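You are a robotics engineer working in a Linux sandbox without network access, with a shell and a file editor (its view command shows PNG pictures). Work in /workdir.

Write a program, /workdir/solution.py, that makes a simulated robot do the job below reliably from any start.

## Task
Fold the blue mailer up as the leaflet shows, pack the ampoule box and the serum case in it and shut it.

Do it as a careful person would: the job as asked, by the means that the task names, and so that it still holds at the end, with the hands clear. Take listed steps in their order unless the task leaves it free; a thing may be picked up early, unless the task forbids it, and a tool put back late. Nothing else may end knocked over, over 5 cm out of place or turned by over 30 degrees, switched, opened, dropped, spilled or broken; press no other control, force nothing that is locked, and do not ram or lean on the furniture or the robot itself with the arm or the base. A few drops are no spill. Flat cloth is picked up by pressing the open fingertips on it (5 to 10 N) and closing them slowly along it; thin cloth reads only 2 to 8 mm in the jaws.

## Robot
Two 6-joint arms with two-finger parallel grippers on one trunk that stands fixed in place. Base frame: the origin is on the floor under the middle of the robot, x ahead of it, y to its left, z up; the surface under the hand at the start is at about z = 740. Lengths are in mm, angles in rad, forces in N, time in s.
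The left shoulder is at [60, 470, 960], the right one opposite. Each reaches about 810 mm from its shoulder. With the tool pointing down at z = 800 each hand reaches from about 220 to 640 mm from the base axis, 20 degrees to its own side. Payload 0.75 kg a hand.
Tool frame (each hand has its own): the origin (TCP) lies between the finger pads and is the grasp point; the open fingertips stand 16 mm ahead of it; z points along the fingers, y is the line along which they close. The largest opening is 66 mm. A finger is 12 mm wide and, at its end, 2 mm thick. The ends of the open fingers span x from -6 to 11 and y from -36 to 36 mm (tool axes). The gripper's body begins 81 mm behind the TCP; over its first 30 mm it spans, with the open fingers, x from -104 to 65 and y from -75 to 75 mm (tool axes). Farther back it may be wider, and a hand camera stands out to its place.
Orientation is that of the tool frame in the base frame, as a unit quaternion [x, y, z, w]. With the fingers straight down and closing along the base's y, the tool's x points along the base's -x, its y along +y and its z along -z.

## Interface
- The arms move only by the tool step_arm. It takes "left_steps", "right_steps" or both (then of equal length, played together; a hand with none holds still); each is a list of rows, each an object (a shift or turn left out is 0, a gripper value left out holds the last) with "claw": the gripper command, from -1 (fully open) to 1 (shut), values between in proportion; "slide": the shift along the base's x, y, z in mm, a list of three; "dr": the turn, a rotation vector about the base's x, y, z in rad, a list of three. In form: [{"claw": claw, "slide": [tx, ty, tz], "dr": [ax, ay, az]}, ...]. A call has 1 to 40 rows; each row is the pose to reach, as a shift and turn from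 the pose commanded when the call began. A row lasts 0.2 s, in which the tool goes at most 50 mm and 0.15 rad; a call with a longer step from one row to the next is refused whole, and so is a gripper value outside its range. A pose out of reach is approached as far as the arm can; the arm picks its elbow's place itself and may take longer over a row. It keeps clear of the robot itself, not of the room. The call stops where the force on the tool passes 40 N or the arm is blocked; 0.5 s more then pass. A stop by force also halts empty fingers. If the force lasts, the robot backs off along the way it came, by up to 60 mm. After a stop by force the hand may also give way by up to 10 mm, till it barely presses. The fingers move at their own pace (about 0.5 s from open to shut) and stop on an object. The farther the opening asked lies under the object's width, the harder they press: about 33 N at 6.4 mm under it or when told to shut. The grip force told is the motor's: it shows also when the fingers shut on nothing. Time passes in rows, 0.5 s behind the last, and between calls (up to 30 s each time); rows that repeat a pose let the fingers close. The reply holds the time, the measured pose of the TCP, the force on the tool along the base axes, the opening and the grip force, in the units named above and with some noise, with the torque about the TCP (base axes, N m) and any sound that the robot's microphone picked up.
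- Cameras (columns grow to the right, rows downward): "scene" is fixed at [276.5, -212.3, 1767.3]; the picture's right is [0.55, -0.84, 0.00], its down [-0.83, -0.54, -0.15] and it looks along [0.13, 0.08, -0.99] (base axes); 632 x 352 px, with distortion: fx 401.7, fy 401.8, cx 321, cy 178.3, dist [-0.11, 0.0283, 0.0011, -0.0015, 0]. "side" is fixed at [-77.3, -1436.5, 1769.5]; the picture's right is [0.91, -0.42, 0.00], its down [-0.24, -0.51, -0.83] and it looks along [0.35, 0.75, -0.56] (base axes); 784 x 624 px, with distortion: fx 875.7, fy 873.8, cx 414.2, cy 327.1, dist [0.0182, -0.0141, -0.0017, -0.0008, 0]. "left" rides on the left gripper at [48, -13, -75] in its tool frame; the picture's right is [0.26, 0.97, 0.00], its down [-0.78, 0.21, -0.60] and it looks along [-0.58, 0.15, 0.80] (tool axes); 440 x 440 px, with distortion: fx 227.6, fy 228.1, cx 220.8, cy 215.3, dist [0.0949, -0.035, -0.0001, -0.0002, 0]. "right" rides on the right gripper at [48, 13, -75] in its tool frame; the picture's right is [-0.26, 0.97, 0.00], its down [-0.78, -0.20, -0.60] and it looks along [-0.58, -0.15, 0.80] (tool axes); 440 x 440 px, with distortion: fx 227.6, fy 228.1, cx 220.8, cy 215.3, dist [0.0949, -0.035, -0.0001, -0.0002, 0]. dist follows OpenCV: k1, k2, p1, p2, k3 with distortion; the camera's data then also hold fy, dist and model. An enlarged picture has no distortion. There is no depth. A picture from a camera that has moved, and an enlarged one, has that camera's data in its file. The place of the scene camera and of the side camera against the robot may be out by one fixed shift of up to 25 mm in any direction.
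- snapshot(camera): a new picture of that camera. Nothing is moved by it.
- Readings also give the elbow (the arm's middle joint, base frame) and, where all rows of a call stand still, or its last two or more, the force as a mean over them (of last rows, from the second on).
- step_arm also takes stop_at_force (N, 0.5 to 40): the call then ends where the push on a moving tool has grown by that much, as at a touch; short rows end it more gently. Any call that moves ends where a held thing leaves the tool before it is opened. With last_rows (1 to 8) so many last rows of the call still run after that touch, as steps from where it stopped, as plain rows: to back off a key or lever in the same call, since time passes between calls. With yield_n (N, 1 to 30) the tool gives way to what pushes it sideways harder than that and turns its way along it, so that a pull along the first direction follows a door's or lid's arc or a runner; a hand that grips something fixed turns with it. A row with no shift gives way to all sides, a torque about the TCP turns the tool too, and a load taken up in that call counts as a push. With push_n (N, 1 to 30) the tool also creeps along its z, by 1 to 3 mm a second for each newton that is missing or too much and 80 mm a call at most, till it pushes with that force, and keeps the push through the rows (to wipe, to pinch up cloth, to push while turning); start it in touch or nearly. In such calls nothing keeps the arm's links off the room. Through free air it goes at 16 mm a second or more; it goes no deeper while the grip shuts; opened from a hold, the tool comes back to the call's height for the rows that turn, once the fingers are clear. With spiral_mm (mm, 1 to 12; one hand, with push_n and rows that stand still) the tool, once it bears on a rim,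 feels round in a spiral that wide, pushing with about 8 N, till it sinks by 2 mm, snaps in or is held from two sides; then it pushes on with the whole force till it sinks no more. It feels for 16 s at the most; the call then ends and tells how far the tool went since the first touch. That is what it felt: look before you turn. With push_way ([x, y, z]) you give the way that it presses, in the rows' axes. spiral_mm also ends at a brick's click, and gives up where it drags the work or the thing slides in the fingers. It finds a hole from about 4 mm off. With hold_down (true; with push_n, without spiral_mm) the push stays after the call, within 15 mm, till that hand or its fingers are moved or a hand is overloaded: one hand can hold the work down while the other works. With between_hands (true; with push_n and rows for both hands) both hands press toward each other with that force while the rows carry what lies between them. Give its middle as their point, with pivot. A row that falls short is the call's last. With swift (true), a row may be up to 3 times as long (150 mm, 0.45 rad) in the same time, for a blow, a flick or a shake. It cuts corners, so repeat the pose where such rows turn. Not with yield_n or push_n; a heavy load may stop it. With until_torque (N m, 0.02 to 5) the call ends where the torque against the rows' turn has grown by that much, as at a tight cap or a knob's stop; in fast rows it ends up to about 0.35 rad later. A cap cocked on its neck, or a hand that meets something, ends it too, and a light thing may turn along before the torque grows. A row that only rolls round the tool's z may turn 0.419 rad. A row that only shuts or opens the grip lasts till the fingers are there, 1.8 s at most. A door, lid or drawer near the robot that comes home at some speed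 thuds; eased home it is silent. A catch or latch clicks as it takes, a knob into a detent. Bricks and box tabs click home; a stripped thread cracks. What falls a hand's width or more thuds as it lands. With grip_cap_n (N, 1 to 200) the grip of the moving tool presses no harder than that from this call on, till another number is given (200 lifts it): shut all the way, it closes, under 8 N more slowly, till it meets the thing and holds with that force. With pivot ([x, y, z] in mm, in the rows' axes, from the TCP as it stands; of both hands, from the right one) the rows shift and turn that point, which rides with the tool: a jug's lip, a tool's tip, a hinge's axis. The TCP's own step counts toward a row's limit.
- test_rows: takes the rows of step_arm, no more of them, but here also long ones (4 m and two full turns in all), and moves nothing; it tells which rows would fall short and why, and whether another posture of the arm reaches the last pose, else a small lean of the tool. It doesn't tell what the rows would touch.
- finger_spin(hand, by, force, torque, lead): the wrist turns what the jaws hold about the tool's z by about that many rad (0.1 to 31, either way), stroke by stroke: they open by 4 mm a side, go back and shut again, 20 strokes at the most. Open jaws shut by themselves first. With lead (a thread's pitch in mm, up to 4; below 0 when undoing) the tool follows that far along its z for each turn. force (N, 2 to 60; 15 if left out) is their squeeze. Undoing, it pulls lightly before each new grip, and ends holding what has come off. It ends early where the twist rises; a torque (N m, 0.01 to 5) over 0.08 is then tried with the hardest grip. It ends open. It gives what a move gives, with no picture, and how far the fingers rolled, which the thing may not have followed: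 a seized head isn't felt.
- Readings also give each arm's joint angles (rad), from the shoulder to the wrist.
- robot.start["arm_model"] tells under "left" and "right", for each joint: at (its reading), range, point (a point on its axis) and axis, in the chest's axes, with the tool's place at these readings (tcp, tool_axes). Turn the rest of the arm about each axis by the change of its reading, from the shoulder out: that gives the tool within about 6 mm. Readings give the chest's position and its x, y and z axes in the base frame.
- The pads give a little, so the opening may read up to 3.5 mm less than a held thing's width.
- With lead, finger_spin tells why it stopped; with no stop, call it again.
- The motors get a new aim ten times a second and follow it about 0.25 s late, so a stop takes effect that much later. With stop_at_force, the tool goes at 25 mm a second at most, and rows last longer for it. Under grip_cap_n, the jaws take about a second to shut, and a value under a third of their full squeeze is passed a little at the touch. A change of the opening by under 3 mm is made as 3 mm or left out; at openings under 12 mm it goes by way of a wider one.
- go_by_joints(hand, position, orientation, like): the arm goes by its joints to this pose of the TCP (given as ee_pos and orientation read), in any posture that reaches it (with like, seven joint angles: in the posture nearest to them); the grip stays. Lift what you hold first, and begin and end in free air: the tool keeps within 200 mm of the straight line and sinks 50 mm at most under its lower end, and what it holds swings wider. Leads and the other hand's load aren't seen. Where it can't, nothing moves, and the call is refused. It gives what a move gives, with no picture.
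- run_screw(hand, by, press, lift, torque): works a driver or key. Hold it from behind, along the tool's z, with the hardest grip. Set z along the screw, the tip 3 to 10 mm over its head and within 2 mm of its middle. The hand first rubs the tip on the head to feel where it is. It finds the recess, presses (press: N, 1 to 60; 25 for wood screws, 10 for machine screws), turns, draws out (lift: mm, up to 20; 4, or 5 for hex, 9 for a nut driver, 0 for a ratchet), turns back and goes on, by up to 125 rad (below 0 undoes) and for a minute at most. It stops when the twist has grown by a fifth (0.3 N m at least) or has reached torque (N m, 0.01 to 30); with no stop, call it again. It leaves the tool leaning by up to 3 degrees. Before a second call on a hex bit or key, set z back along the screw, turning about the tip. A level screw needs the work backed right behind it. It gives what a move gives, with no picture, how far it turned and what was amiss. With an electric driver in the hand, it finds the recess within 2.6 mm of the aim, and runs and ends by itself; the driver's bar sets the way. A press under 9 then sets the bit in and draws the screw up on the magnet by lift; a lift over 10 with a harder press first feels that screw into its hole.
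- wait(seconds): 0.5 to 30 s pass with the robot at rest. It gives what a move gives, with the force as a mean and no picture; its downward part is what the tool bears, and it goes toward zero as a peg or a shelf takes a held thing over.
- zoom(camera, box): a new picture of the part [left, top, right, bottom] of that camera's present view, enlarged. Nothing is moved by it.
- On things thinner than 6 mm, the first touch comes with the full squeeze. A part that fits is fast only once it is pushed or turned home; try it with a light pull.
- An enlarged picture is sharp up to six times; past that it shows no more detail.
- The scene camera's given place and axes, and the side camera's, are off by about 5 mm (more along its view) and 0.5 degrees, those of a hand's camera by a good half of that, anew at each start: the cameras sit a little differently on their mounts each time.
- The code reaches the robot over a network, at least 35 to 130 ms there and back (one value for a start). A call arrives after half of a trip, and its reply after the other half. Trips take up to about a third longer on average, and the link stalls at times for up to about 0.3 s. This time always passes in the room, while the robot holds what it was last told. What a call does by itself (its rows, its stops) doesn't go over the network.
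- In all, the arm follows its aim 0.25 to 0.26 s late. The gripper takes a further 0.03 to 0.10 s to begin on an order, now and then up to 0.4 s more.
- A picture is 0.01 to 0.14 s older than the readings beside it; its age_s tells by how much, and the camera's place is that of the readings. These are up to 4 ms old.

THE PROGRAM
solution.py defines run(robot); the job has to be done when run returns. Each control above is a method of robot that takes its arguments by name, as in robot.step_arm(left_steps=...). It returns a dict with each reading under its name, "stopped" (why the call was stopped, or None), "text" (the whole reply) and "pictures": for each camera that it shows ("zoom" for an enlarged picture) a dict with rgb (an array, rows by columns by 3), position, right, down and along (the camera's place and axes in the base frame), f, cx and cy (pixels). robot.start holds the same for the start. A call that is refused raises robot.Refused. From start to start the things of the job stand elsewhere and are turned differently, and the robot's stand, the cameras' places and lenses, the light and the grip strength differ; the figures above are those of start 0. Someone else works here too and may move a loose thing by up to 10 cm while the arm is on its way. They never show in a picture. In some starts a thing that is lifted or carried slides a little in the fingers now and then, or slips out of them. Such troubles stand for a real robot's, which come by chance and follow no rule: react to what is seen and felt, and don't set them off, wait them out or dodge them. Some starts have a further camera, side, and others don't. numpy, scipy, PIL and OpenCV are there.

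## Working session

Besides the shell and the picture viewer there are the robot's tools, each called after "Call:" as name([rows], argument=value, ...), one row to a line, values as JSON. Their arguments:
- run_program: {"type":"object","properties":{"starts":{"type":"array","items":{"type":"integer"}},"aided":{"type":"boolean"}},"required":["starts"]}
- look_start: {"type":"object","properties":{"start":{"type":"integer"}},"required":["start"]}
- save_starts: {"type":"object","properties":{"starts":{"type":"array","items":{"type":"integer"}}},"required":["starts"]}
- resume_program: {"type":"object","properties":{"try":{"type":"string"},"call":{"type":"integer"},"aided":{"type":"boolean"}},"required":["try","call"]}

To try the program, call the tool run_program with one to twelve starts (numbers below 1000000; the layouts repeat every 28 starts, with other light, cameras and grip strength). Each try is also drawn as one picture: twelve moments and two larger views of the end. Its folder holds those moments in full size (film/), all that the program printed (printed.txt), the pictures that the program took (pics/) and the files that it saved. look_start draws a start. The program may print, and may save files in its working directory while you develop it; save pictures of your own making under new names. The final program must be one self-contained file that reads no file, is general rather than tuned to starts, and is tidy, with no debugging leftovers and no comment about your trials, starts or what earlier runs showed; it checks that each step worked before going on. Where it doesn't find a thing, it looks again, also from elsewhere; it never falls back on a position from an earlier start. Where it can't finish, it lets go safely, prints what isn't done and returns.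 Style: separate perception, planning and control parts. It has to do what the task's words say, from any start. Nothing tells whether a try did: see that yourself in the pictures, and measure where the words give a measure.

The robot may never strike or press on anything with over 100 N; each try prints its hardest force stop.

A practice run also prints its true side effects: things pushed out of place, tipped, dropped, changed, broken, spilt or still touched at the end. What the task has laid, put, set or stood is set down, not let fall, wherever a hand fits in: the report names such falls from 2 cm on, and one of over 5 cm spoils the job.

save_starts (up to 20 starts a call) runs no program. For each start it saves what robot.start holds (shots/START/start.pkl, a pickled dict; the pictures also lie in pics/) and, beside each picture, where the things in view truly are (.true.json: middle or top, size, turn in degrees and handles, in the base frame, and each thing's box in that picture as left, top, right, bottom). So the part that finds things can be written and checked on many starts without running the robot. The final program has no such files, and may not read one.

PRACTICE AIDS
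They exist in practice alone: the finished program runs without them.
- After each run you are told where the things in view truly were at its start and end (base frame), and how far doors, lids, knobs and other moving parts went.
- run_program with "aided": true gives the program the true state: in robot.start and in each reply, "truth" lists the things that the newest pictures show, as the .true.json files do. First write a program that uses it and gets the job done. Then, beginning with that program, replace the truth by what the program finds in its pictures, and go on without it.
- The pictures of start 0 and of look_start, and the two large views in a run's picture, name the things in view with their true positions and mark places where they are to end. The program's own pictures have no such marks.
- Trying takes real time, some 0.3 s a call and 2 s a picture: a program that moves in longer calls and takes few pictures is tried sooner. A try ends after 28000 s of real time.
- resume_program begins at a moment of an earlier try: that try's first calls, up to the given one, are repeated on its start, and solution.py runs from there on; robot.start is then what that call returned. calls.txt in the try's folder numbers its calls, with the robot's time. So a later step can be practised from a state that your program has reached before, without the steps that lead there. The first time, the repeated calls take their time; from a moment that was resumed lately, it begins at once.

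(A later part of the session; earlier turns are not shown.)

```bash
cd /workdir; ls -la dev dev/v2
```

```text
dev:
total 304
drwxr-xr-x 3 agent agent  4096 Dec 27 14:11 .
drwxr-xr-x 9 agent agent  4096 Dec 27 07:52 ..
-rw-r--r-- 1 agent agent  4577 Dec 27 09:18 base.py
-rw-r--r-- 1 agent agent  9332 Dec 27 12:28 dbg.py
-rw-r--r-- 1 agent agent  1021 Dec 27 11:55 dp.py
-rw-r--r-- 1 agent agent  2724 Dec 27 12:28 dry.py
-rw-r--r-- 1 agent agent  1351 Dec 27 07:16 e1.py
-rw-r--r-- 1 agent agent  1505 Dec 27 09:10 e10.py
-rw-r--r-- 1 agent agent  1485 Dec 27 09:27 e11.py
-rw-r--r-- 1 agent agent  1066 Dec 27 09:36 e12.py
-rw-r--r-- 1 agent agent  1446 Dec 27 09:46 e13.py
-rw-r--r-- 1 agent agent   996 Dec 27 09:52 e14.py
-rw-r--r-- 1 agent agent   325 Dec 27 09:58 e15.py
-rw-r--r-- 1 agent agent  1198 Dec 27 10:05 e16.py
-rw-r--r-- 1 agent agent  1374 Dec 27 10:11 e17.py
-rw-r--r-- 1 agent agent  1641 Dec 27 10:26 e18.py
-rw-r--r-- 1 agent agent  1638 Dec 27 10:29 e19.py
-rw-r--r-- 1 agent agent  1369 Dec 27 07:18 e2.py
-rw-r--r-- 1 agent agent  1732 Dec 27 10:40 e20.py
-rw-r--r-- 1 agent agent   918 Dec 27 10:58 e21.py
-rw-r--r-- 1 agent agent  1511 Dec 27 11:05 e22.py
-rw-r--r-- 1 agent agent  1790 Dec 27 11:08 e23.py
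-rw-r--r-- 1 agent agent  2269 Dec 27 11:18 e24.py
-rw-r--r-- 1 agent agent  2182 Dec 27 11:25 e25.py
-rw-r--r-- 1 agent agent   362 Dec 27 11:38 e26.py
-rw-r--r-- 1 agent agent   739 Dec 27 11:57 e27.py
-rw-r--r-- 1 agent agent  1147 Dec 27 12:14 e28.py
-rw-r--r-- 1 agent agent   344 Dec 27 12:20 e29.py
-rw-r--r-- 1 agent agent  1409 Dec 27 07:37 e3.py
-rw-r--r-- 1 agent agent   691 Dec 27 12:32 e30.py
-rw-r--r-- 1 agent agent  1197 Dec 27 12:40 e31.py
-rw-r--r-- 1 agent agent  1310 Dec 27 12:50 e32.py
-rw-r--r-- 1 agent agent  1545 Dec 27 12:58 e33.py
-rw-r--r-- 1 agent agent   905 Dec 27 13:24 e34.py
-rw-r--r-- 1 agent agent  1057 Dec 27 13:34 e35.py
-rw-r--r-- 1 agent agent   640 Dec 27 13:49 e36.py
-rw-r--r-- 1 agent agent  1450 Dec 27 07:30 e4.py
-rw-r--r-- 1 agent agent  1294 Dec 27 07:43 e5.py
-rw-r--r-- 1 agent agent  2318 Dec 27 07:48 e6.py
-rw-r--r-- 1 agent agent   521 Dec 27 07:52 e7.py
-rw-r--r-- 1 agent agent  1852 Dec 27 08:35 e8.py
-rw-r--r-- 1 agent agent  1976 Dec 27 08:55 e9.py
-rw-r--r-- 1 agent agent 21218 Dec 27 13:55 job.py
-rwxr-xr-x 1 agent agent   272 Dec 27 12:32 last.sh
-rw-r--r-- 1 agent agent  7632 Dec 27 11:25 lib1.py
-rwxr-xr-x 1 agent agent   772 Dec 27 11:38 mk.py
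-rwxr-xr-x 1 agent agent    93 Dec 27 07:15 mk.sh
-rw-r--r-- 1 agent agent  5497 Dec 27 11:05 model.py
-rw-r--r-- 1 agent agent  1399 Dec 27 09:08 off.py
-rw-r--r-- 1 agent agent    39 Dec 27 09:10 parts.txt
-rw-r--r-- 1 agent agent  3191 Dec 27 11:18 plan.py
-rw-r--r-- 1 agent agent  5841 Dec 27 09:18 rig.py
-rw-r--r-- 1 agent agent 10177 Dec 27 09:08 see.py
-rw-r--r-- 1 agent agent   735 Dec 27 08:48 t1.py
-rw-r--r-- 1 agent agent   794 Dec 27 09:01 t2.py
-rw-r--r-- 1 agent agent  2459 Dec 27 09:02 t3.py
-rw-r--r-- 1 agent agent  1264 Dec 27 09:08 t4.py
-rw-r--r-- 1 agent agent  1293 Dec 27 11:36 t5.py
-rw-r--r-- 1 agent agent  1133 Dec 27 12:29 t6.py
-rw-r--r-- 1 agent agent   890 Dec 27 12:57 t7.py
-rw-r--r-- 1 agent agent   389 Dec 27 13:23 t8.py
-rw-r--r-- 1 agent agent  1930 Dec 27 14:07 t9.py
drwxr-xr-x 2 agent agent  4096 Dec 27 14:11 v2

dev/v2:
total 44
drwxr-xr-x 2 agent agent  4096 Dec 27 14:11 .
drwxr-xr-x 3 agent agent  4096 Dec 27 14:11 ..
-rw-r--r-- 1 agent agent  5779 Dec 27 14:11 a_math.py
-rw-r--r-- 1 agent agent  7958 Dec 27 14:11 b_model.py
-rw-r--r-- 1 agent agent 19687 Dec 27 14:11 c_see.py
```

```bash
cd /workdir/dev/v2; cat a_math.py b_model.py
```

```text
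"""Folds the blue mailer, packs the ampoule box and the serum case in it and shuts it.

Parts: geometry, models of the arms and things, perception, planning, control, and the job itself.
Lengths are in mm and forces in N; crease angles, tilts and headings are in degrees, joint angles in rad.
"""
import itertools
import math

import cv2
import numpy as np
from scipy.spatial import cKDTree
from scipy.spatial.transform import Rotation as Rot

# ====================================================================== geometry

HANDS = ('left', 'right')
SIDE = {'left': 1.0, 'right': -1.0}
OTHER = {'left': 'right', 'right': 'left'}
EX, EY, UP = np.eye(3)
rad, deg = math.radians, math.degrees


def unit(v):
    v = np.asarray(v, float)
    return v / np.linalg.norm(v)


def spin(vector):
    return cv2.Rodrigues(np.array(vector, float))[0]


def rot(axis, angle):
    return spin(unit(axis) * angle)


def rotvec(R):
    return Rot.from_matrix(R).as_rotvec()


def frame(R=None, p=None):
    T = np.eye(4)
    if R is not None:
        T[:3, :3] = R
    if p is not None:
        T[:3, 3] = p
    return T


def inv(T):
    return frame(T[:3, :3].T, -T[:3, :3].T @ T[:3, 3])


def apply(T, pts):
    return np.asarray(pts, float) @ T[:3, :3].T + T[:3, 3]


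def shifted(T, d):
    return frame(T[:3, :3], T[:3, 3] + np.asarray(d, float))


def turn_about(point, axis, angle):
    R = rot(axis, angle)
    point = np.asarray(point, float)
    return frame(R, point - R @ point)


def nudge(x):
    return frame(spin(x[3:6]), x[:3])


def blend(A, B, t):
    R = spin(rotvec(B[:3, :3] @ A[:3, :3].T) * t) @ A[:3, :3]
    return frame(R, A[:3, 3] + t * (B[:3, 3] - A[:3, 3]))


def gap(A, B):
    return np.linalg.norm(A[:3, 3] - B[:3, 3]), np.linalg.norm(rotvec(A[:3, :3] @ B[:3, :3].T))


def axes(z, y):
    """Tool rotation with the fingers along z, closing as nearly as possible along y."""
    z = unit(z)
    x = unit(np.cross(y, z))
    return np.column_stack([x, np.cross(z, x), z])


def wrap(a):
    return (a + math.pi) % (2 * math.pi) - math.pi


def heading(T):
    return deg(math.atan2(T[1, 0], T[0, 0]))


def lying(x, y, z, yaw):
    return frame(rot(UP, rad(yaw)), [x, y, z])


def line(A, B, step=30.0, turn=0.12):
    distance, angle = gap(A, B)
    n = max(1, math.ceil(distance / step), math.ceil(angle / turn))
    return [blend(A, B, (i + 1) / n) for i in range(n)]


def polyline(A, poses, step=30.0):
    return [T for start, end in zip([A] + poses, poses) for T in line(start, end, step)]


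def dense(keys, n):
    """Rows of numbers with n steps from each given row to the next."""
    keys = np.array(keys, float)
    t = np.arange((len(keys) - 1) * n + 1) / n
    return np.column_stack([np.interp(t, np.arange(len(keys)), column) for column in keys.T])


# ====================================================================== models

class Kinematics:
    """Closed-form model of one arm: yaw, two pitches and a spherical wrist."""
    LOW = np.array([-3.054, -1.815, 0.035, -3.054, -1.832, -3.054])
    HIGH = np.array([3.054, 1.221, 3.106, 3.054, 2.199, 3.054])
    TO_TOOL = np.array([[0.0, 0, 1], [0, 1, 0], [-1, 0, 0]])

    def __init__(self, hand):
        self.sign = np.array([-SIDE[hand], 1, 1, -SIDE[hand], 1, -SIDE[hand]])
        self.shoulder = np.array([60.0, 470.0 * SIDE[hand], 960.0])
        self.upper, self.bend, self.fore, self.tool = math.hypot(60, 300), math.atan2(60, 300), 300.0, 199.7

    def links(self, q):
        """The elbow's place, the wrist's place and the tool's pose."""
        a = q * self.sign
        R1 = rot(UP, a[0])
        elbow = self.shoulder + R1 @ rot(EY, a[1] + self.bend) @ [0, 0, self.upper]
        R3 = R1 @ rot(EY, a[1] + a[2] - math.pi / 2)
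        wrist = elbow + R3[:, 0] * self.fore
        R = R3 @ rot(EX, a[3]) @ rot(EY, a[4]) @ rot(EX, a[5]) @ self.TO_TOOL
        return elbow, wrist, frame(R, wrist + R[:, 2] * self.tool)

    def forward(self, q):
        return self.links(q)[2]

    def solutions(self, T):
        w = T[:3, 3] - T[:3, 2] * self.tool - self.shoulder
        r, d = math.hypot(w[0], w[1]), np.linalg.norm(w)
        if d >= self.upper + self.fore - 0.5 or d < 60:
            return []
        lift = math.acos((self.upper ** 2 + d * d - self.fore ** 2) / (2 * self.upper * d))
        knee = math.acos((self.upper ** 2 + self.fore ** 2 - d * d) / (2 * self.upper * self.fore))
        a0 = math.atan2(w[1], w[0])
        a1 = math.atan2(r, w[2]) - lift - self.bend
        a2 = math.pi - knee + self.bend
        M = (rot(UP, a0) @ rot(EY, a1 + a2 - math.pi / 2)).T @ T[:3, :3] @ self.TO_TOOL.T
        out = []
        for s in (1, -1):
            a4 = s * math.acos(np.clip(M[0, 0], -1, 1))
            a3 = math.atan2(s * M[1, 0], -s * M[2, 0])
            a5 = math.atan2(s * M[0, 1], s * M[0, 2])
            out.append(np.array([a0, a1, a2, a3, a4, a5]) * self.sign)
        return out

    def torques(self, q, force):
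        """Joint torques (N m) that make the fingertips exert the force."""
        tips = np.array([apply(self.forward(q + d), [0, 0, 16]) for d in np.vstack([np.zeros(6), np.eye(6) * 1e-4])])
        return (tips[1:] - tips[0]) @ force * 10

    def margin(self, q):
        """How far the nearest joint limit is."""
        return float(np.min(np.minimum(q - self.LOW, self.HIGH - q)))

    def follow(self, q, poses):
        """Joint path along the poses from q; None where it leaves the reach or jumps."""
        out = []
        for T in poses:
            found = [q + wrap(s - q) for s in self.solutions(T)]
            if not found:
                return None
            q = min(found, key=lambda s: np.abs(s - q).sum())
            out.append(q)
        return np.array(out)


ARMS = {h: Kinematics(h) for h in HANDS}

TABLE_Z = 740.0
BOARD = 3.0
BLUE, CUT, CLEAR = 0, 1, 2


def cross2(a, b):
    return a[..., 0] * b[..., 1] - a[..., 1] * b[..., 0]


class Panel:
    """One stiff panel of the blank, in the flat blank's frame: X to the right, Y towards the lid, Z up."""

    def __init__(self, parent, hinge, outward, outline, holes=()):
        self.parent, self.outward = parent, np.array([*outward, 0.0])
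        self.hinge = np.array([*hinge, BOARD / 2])
        self.axis = np.cross(self.outward, UP)
        rings = [np.array(ring, float) for ring in (outline, *holes)]
        self.outline = np.column_stack([rings[0], np.full(len(outline), BOARD / 2)])
        self.low, self.high = np.append(rings[0].min(0), 0), np.append(rings[0].max(0), BOARD)
        self.starts = np.vstack(rings)
        self.spans = np.vstack([np.roll(ring, -1, 0) - ring for ring in rings])
        self.sides = np.full(len(self.starts), CUT)
        self.corner = self.low[:2] - 2
        self.mask = np.zeros((np.ptp(rings[0], axis=0)[::-1] * 4 + 16).astype(int), np.uint8)
        for k, ring in enumerate(rings):
            cv2.fillPoly(self.mask, [np.round(((ring - self.corner) * 4 - 0.5) * 16).astype(np.int32)], int(k == 0), shift=4)
        self.away = cv2.distanceTransform(1 - self.mask, cv2.DIST_L2, 5) / 4
        points, tangents = [], []
        for start, span in zip(self.starts, self.spans):
            n = int(np.linalg.norm(span) / 4)
            for t, z in itertools.product((np.arange(n) + 0.5) / max(n, 1), (0.0, BOARD)):
                points.append([*(start + t * span), z])
                tangents.append([*unit(span), 0.0])
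        self.points, self.tangents = np.array(points), np.array(tangents)

    def join(self, child):
        """Marks the sides along the child's crease: they show blue, not cut board."""
        off = [np.abs((ends - child.hinge[:2]) @ child.outward[:2]) for ends in (self.starts, self.starts + self.spans)]
        self.sides[np.maximum(*off) < 2.2] = BLUE

    def cell(self, pts):
        at = (pts[:, :2] - self.corner) * 4
        return at, np.clip(at, 0, np.array(self.mask.shape[::-1]) - 1).astype(int)

    def distance(self, pts):
        at, i = self.cell(pts)
        aside = self.away[i[:, 1], i[:, 0]] + np.maximum(np.linalg.norm(at - i, axis=1) - 1.5, 0) / 4
        return np.hypot(aside, np.maximum(np.abs(pts[:, 2] - BOARD / 2) - BOARD / 2, 0))

    def meet(self, eye, rays):
        """The rays that may meet the panel: their numbers, the multiple of their length at which they do, and what they meet."""
        rays = np.where(np.abs(rays) < 1e-9, 1e-9, rays)
        a, b = (self.low - eye) / rays, (self.high - eye) / rays
        enter, leave = np.minimum(a, b), np.maximum(a, b)
        which = np.flatnonzero(np.maximum(enter.max(1), 0) < leave.min(1))
        rays, enter, leave = rays[which], enter[which, 2], leave[which, 2]
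        _, i = self.cell(eye + rays * enter[:, None])
        on_face = (self.mask[i[:, 1], i[:, 0]] > 0) & (enter > 0)
        offset, turn = self.starts - eye[:2], cross2(rays[:, None], self.spans) + 1e-12
        t, s = cross2(offset, self.spans) / turn, cross2(offset, rays[:, None]) / turn
        t = np.where((s >= 0) & (s <= 1) & (t > np.maximum(enter, 0)[:, None]) & (t < leave[:, None]), t, np.inf)
        return which, np.where(on_face, enter, t.min(1)), np.where(on_face, BLUE, self.sides[t.argmin(1)])


def build_blank():
    def both(half):
        return half + [(-x, y) for x, y in half[::-1]]

    def flip(points, sx, sy=1):
        return [(sx * x, sy * y) for x, y in points]

    slot = [(85.1, 18.7), (89.6, 18.7), (89.6, 43.6), (85.1, 43.6)]
    ear = [(90, 62.6), (143, 62.9), (145.9, 65.9), (145.9, 102.6), (121.5, 116.6), (90, 118.7)]
    wing = [(82, 123.6), (90.2, 124.7), (101.1, 131.2), (112, 141.6), (123.5, 156), (134.8, 172.7), (134.8, 211), (82, 229.9)]
    tab = [(221.6, 18.9), (224.8, 21.5), (224.8, 40.7), (221.6, 43.3)]
    panels = {
        'base': Panel(None, (0, 0), (1, 0), both([(93.2, -59.0), (93.2, 59.0)]), [flip(slot, a, b) for a in (1, -1) for b in (1, -1)]),
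        'front': Panel('base', (0, -59.0), (0, -1), both([(91.3, -59.0), (91.3, -120.9), (11, -120.9), (9.5, -115.4), (5.5, -111.4), (0.1, -110)])),
        'back': Panel('base', (0, 59.0), (0, 1), both([(91.3, 59.0), (91.3, 121.1)])),
        'lid': Panel('back', (0, 120.0), (0, 1), both([(83.3, 120.0), (83.3, 236.2)])),
        'tuck': Panel('lid', (0, 234.9), (0, 1), both([(78, 234.9), (77.9, 267.2), (76.5, 276.1), (71.6, 284.1), (63.8, 289.3), (55, 291)]))}
    for hand in HANDS:
        s = -SIDE[hand]
        panels[hand + ' front ear'] = Panel('front', (s * 89.8, 0), (s, 0), flip(ear, s, -1))
        panels[hand + ' back ear'] = Panel('back', (s * 89.8, 0), (s, 0), flip(ear, s))
        panels[hand + ' wing'] = Panel('lid', (s * 81.6, 0), (s, 0), flip(wing, s))
        panels[hand + ' outer'] = Panel('base', (s * 93.2, 0), (s, 0), flip([(93.2, -60.7), (156.1, -60.7), (156.1, 60.7), (93.2, 60.7)], s))
        panels[hand + ' top'] = Panel(hand + ' outer', (s * 154.4, 0), (s, 0), flip([(154.4, -56.6), (161.1, -56.6), (161.1, 56.6), (154.4, 56.6)], s))
        panels[hand + ' inner'] = Panel(hand + ' top', (s * 161.1, 0), (s, 0),
                                        flip([(161.1, -56.5), (221.6, -53.5)] + flip(tab, 1, -1)[::-1] + tab + [(221.6, 53.5), (161.1, 56.5)], s))
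    for panel in panels.values():
        if panel.parent:
            panel.join(panel)
            panels[panel.parent].join(panel)
    return panels


PANELS = build_blank()
NAMES = list(PANELS)
EDGE_PANEL = np.concatenate([[i] * len(p.points) for i, p in enumerate(PANELS.values())])
EDGE_POINT = np.vstack([p.points for p in PANELS.values()])
EDGE_TANGENT = np.vstack([p.tangents for p in PANELS.values()])


def carried_by(creases):
    """The panels that move when the given creases bend."""
    moving = set(creases)
    for name, panel in PANELS.items():
        if panel.parent in moving:
            moving.add(name)
    return [name for name in NAMES if name in moving]


class Mailer:
    """Where the mailer lies (T) and how far each panel's crease is folded (0 is flat)."""

    def __init__(self, T, angles=None):
        self.T = T
        self.angles = dict(angles or {name: 0.0 for name in PANELS})

    def folded(self, changes):
        return Mailer(self.T, {**self.angles, **changes})

    def placed(self, T):
        return Mailer(T, self.angles)

    def moved(self, x):
        return self.placed(self.T @ nudge([x[0], x[1], 0, 0, 0, x[2]]))

    def frames(self):
        out = {}
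        for name, p in PANELS.items():
            out[name] = self.T if p.parent is None else out[p.parent] @ turn_about(p.hinge, p.axis, rad(self.angles[name]))
        return out

    def outlines(self):
        return [apply(T, PANELS[name].outline) for name, T in self.frames().items()]

    def distance(self, pts):
        return np.min([PANELS[name].distance(apply(inv(T), pts)) for name, T in self.frames().items()], axis=0)

    def cast(self, eye, rays):
        """What each ray from the eye meets first (BLUE, CUT or CLEAR), and at what multiple of its length."""
        kind, depth = np.full(len(rays), CLEAR), np.full(len(rays), np.inf)
        for name, T in self.frames().items():
            which, t, met = PANELS[name].meet(apply(inv(T), eye), rays @ T[:3, :3])
            nearer = t < depth[which]
            kind[which[nearer]], depth[which[nearer]] = met[nearer], t[nearer]
        return kind, depth


GOODS = {'ampoule box': (95.0, 52.0, 18.0), 'serum case': (91.0, 51.0, 18.0)}


class Block:
    """A thing to pack: the pose of its middle, and its length, width and height as it lies."""
    CORNERS = np.array(list(itertools.product((-0.5, 0.5), repeat=3)))

    def __init__(self, T, size):
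        self.T, self.size = T, np.array(size, float)

    def corners(self):
        return apply(self.T, self.CORNERS * self.size)
```

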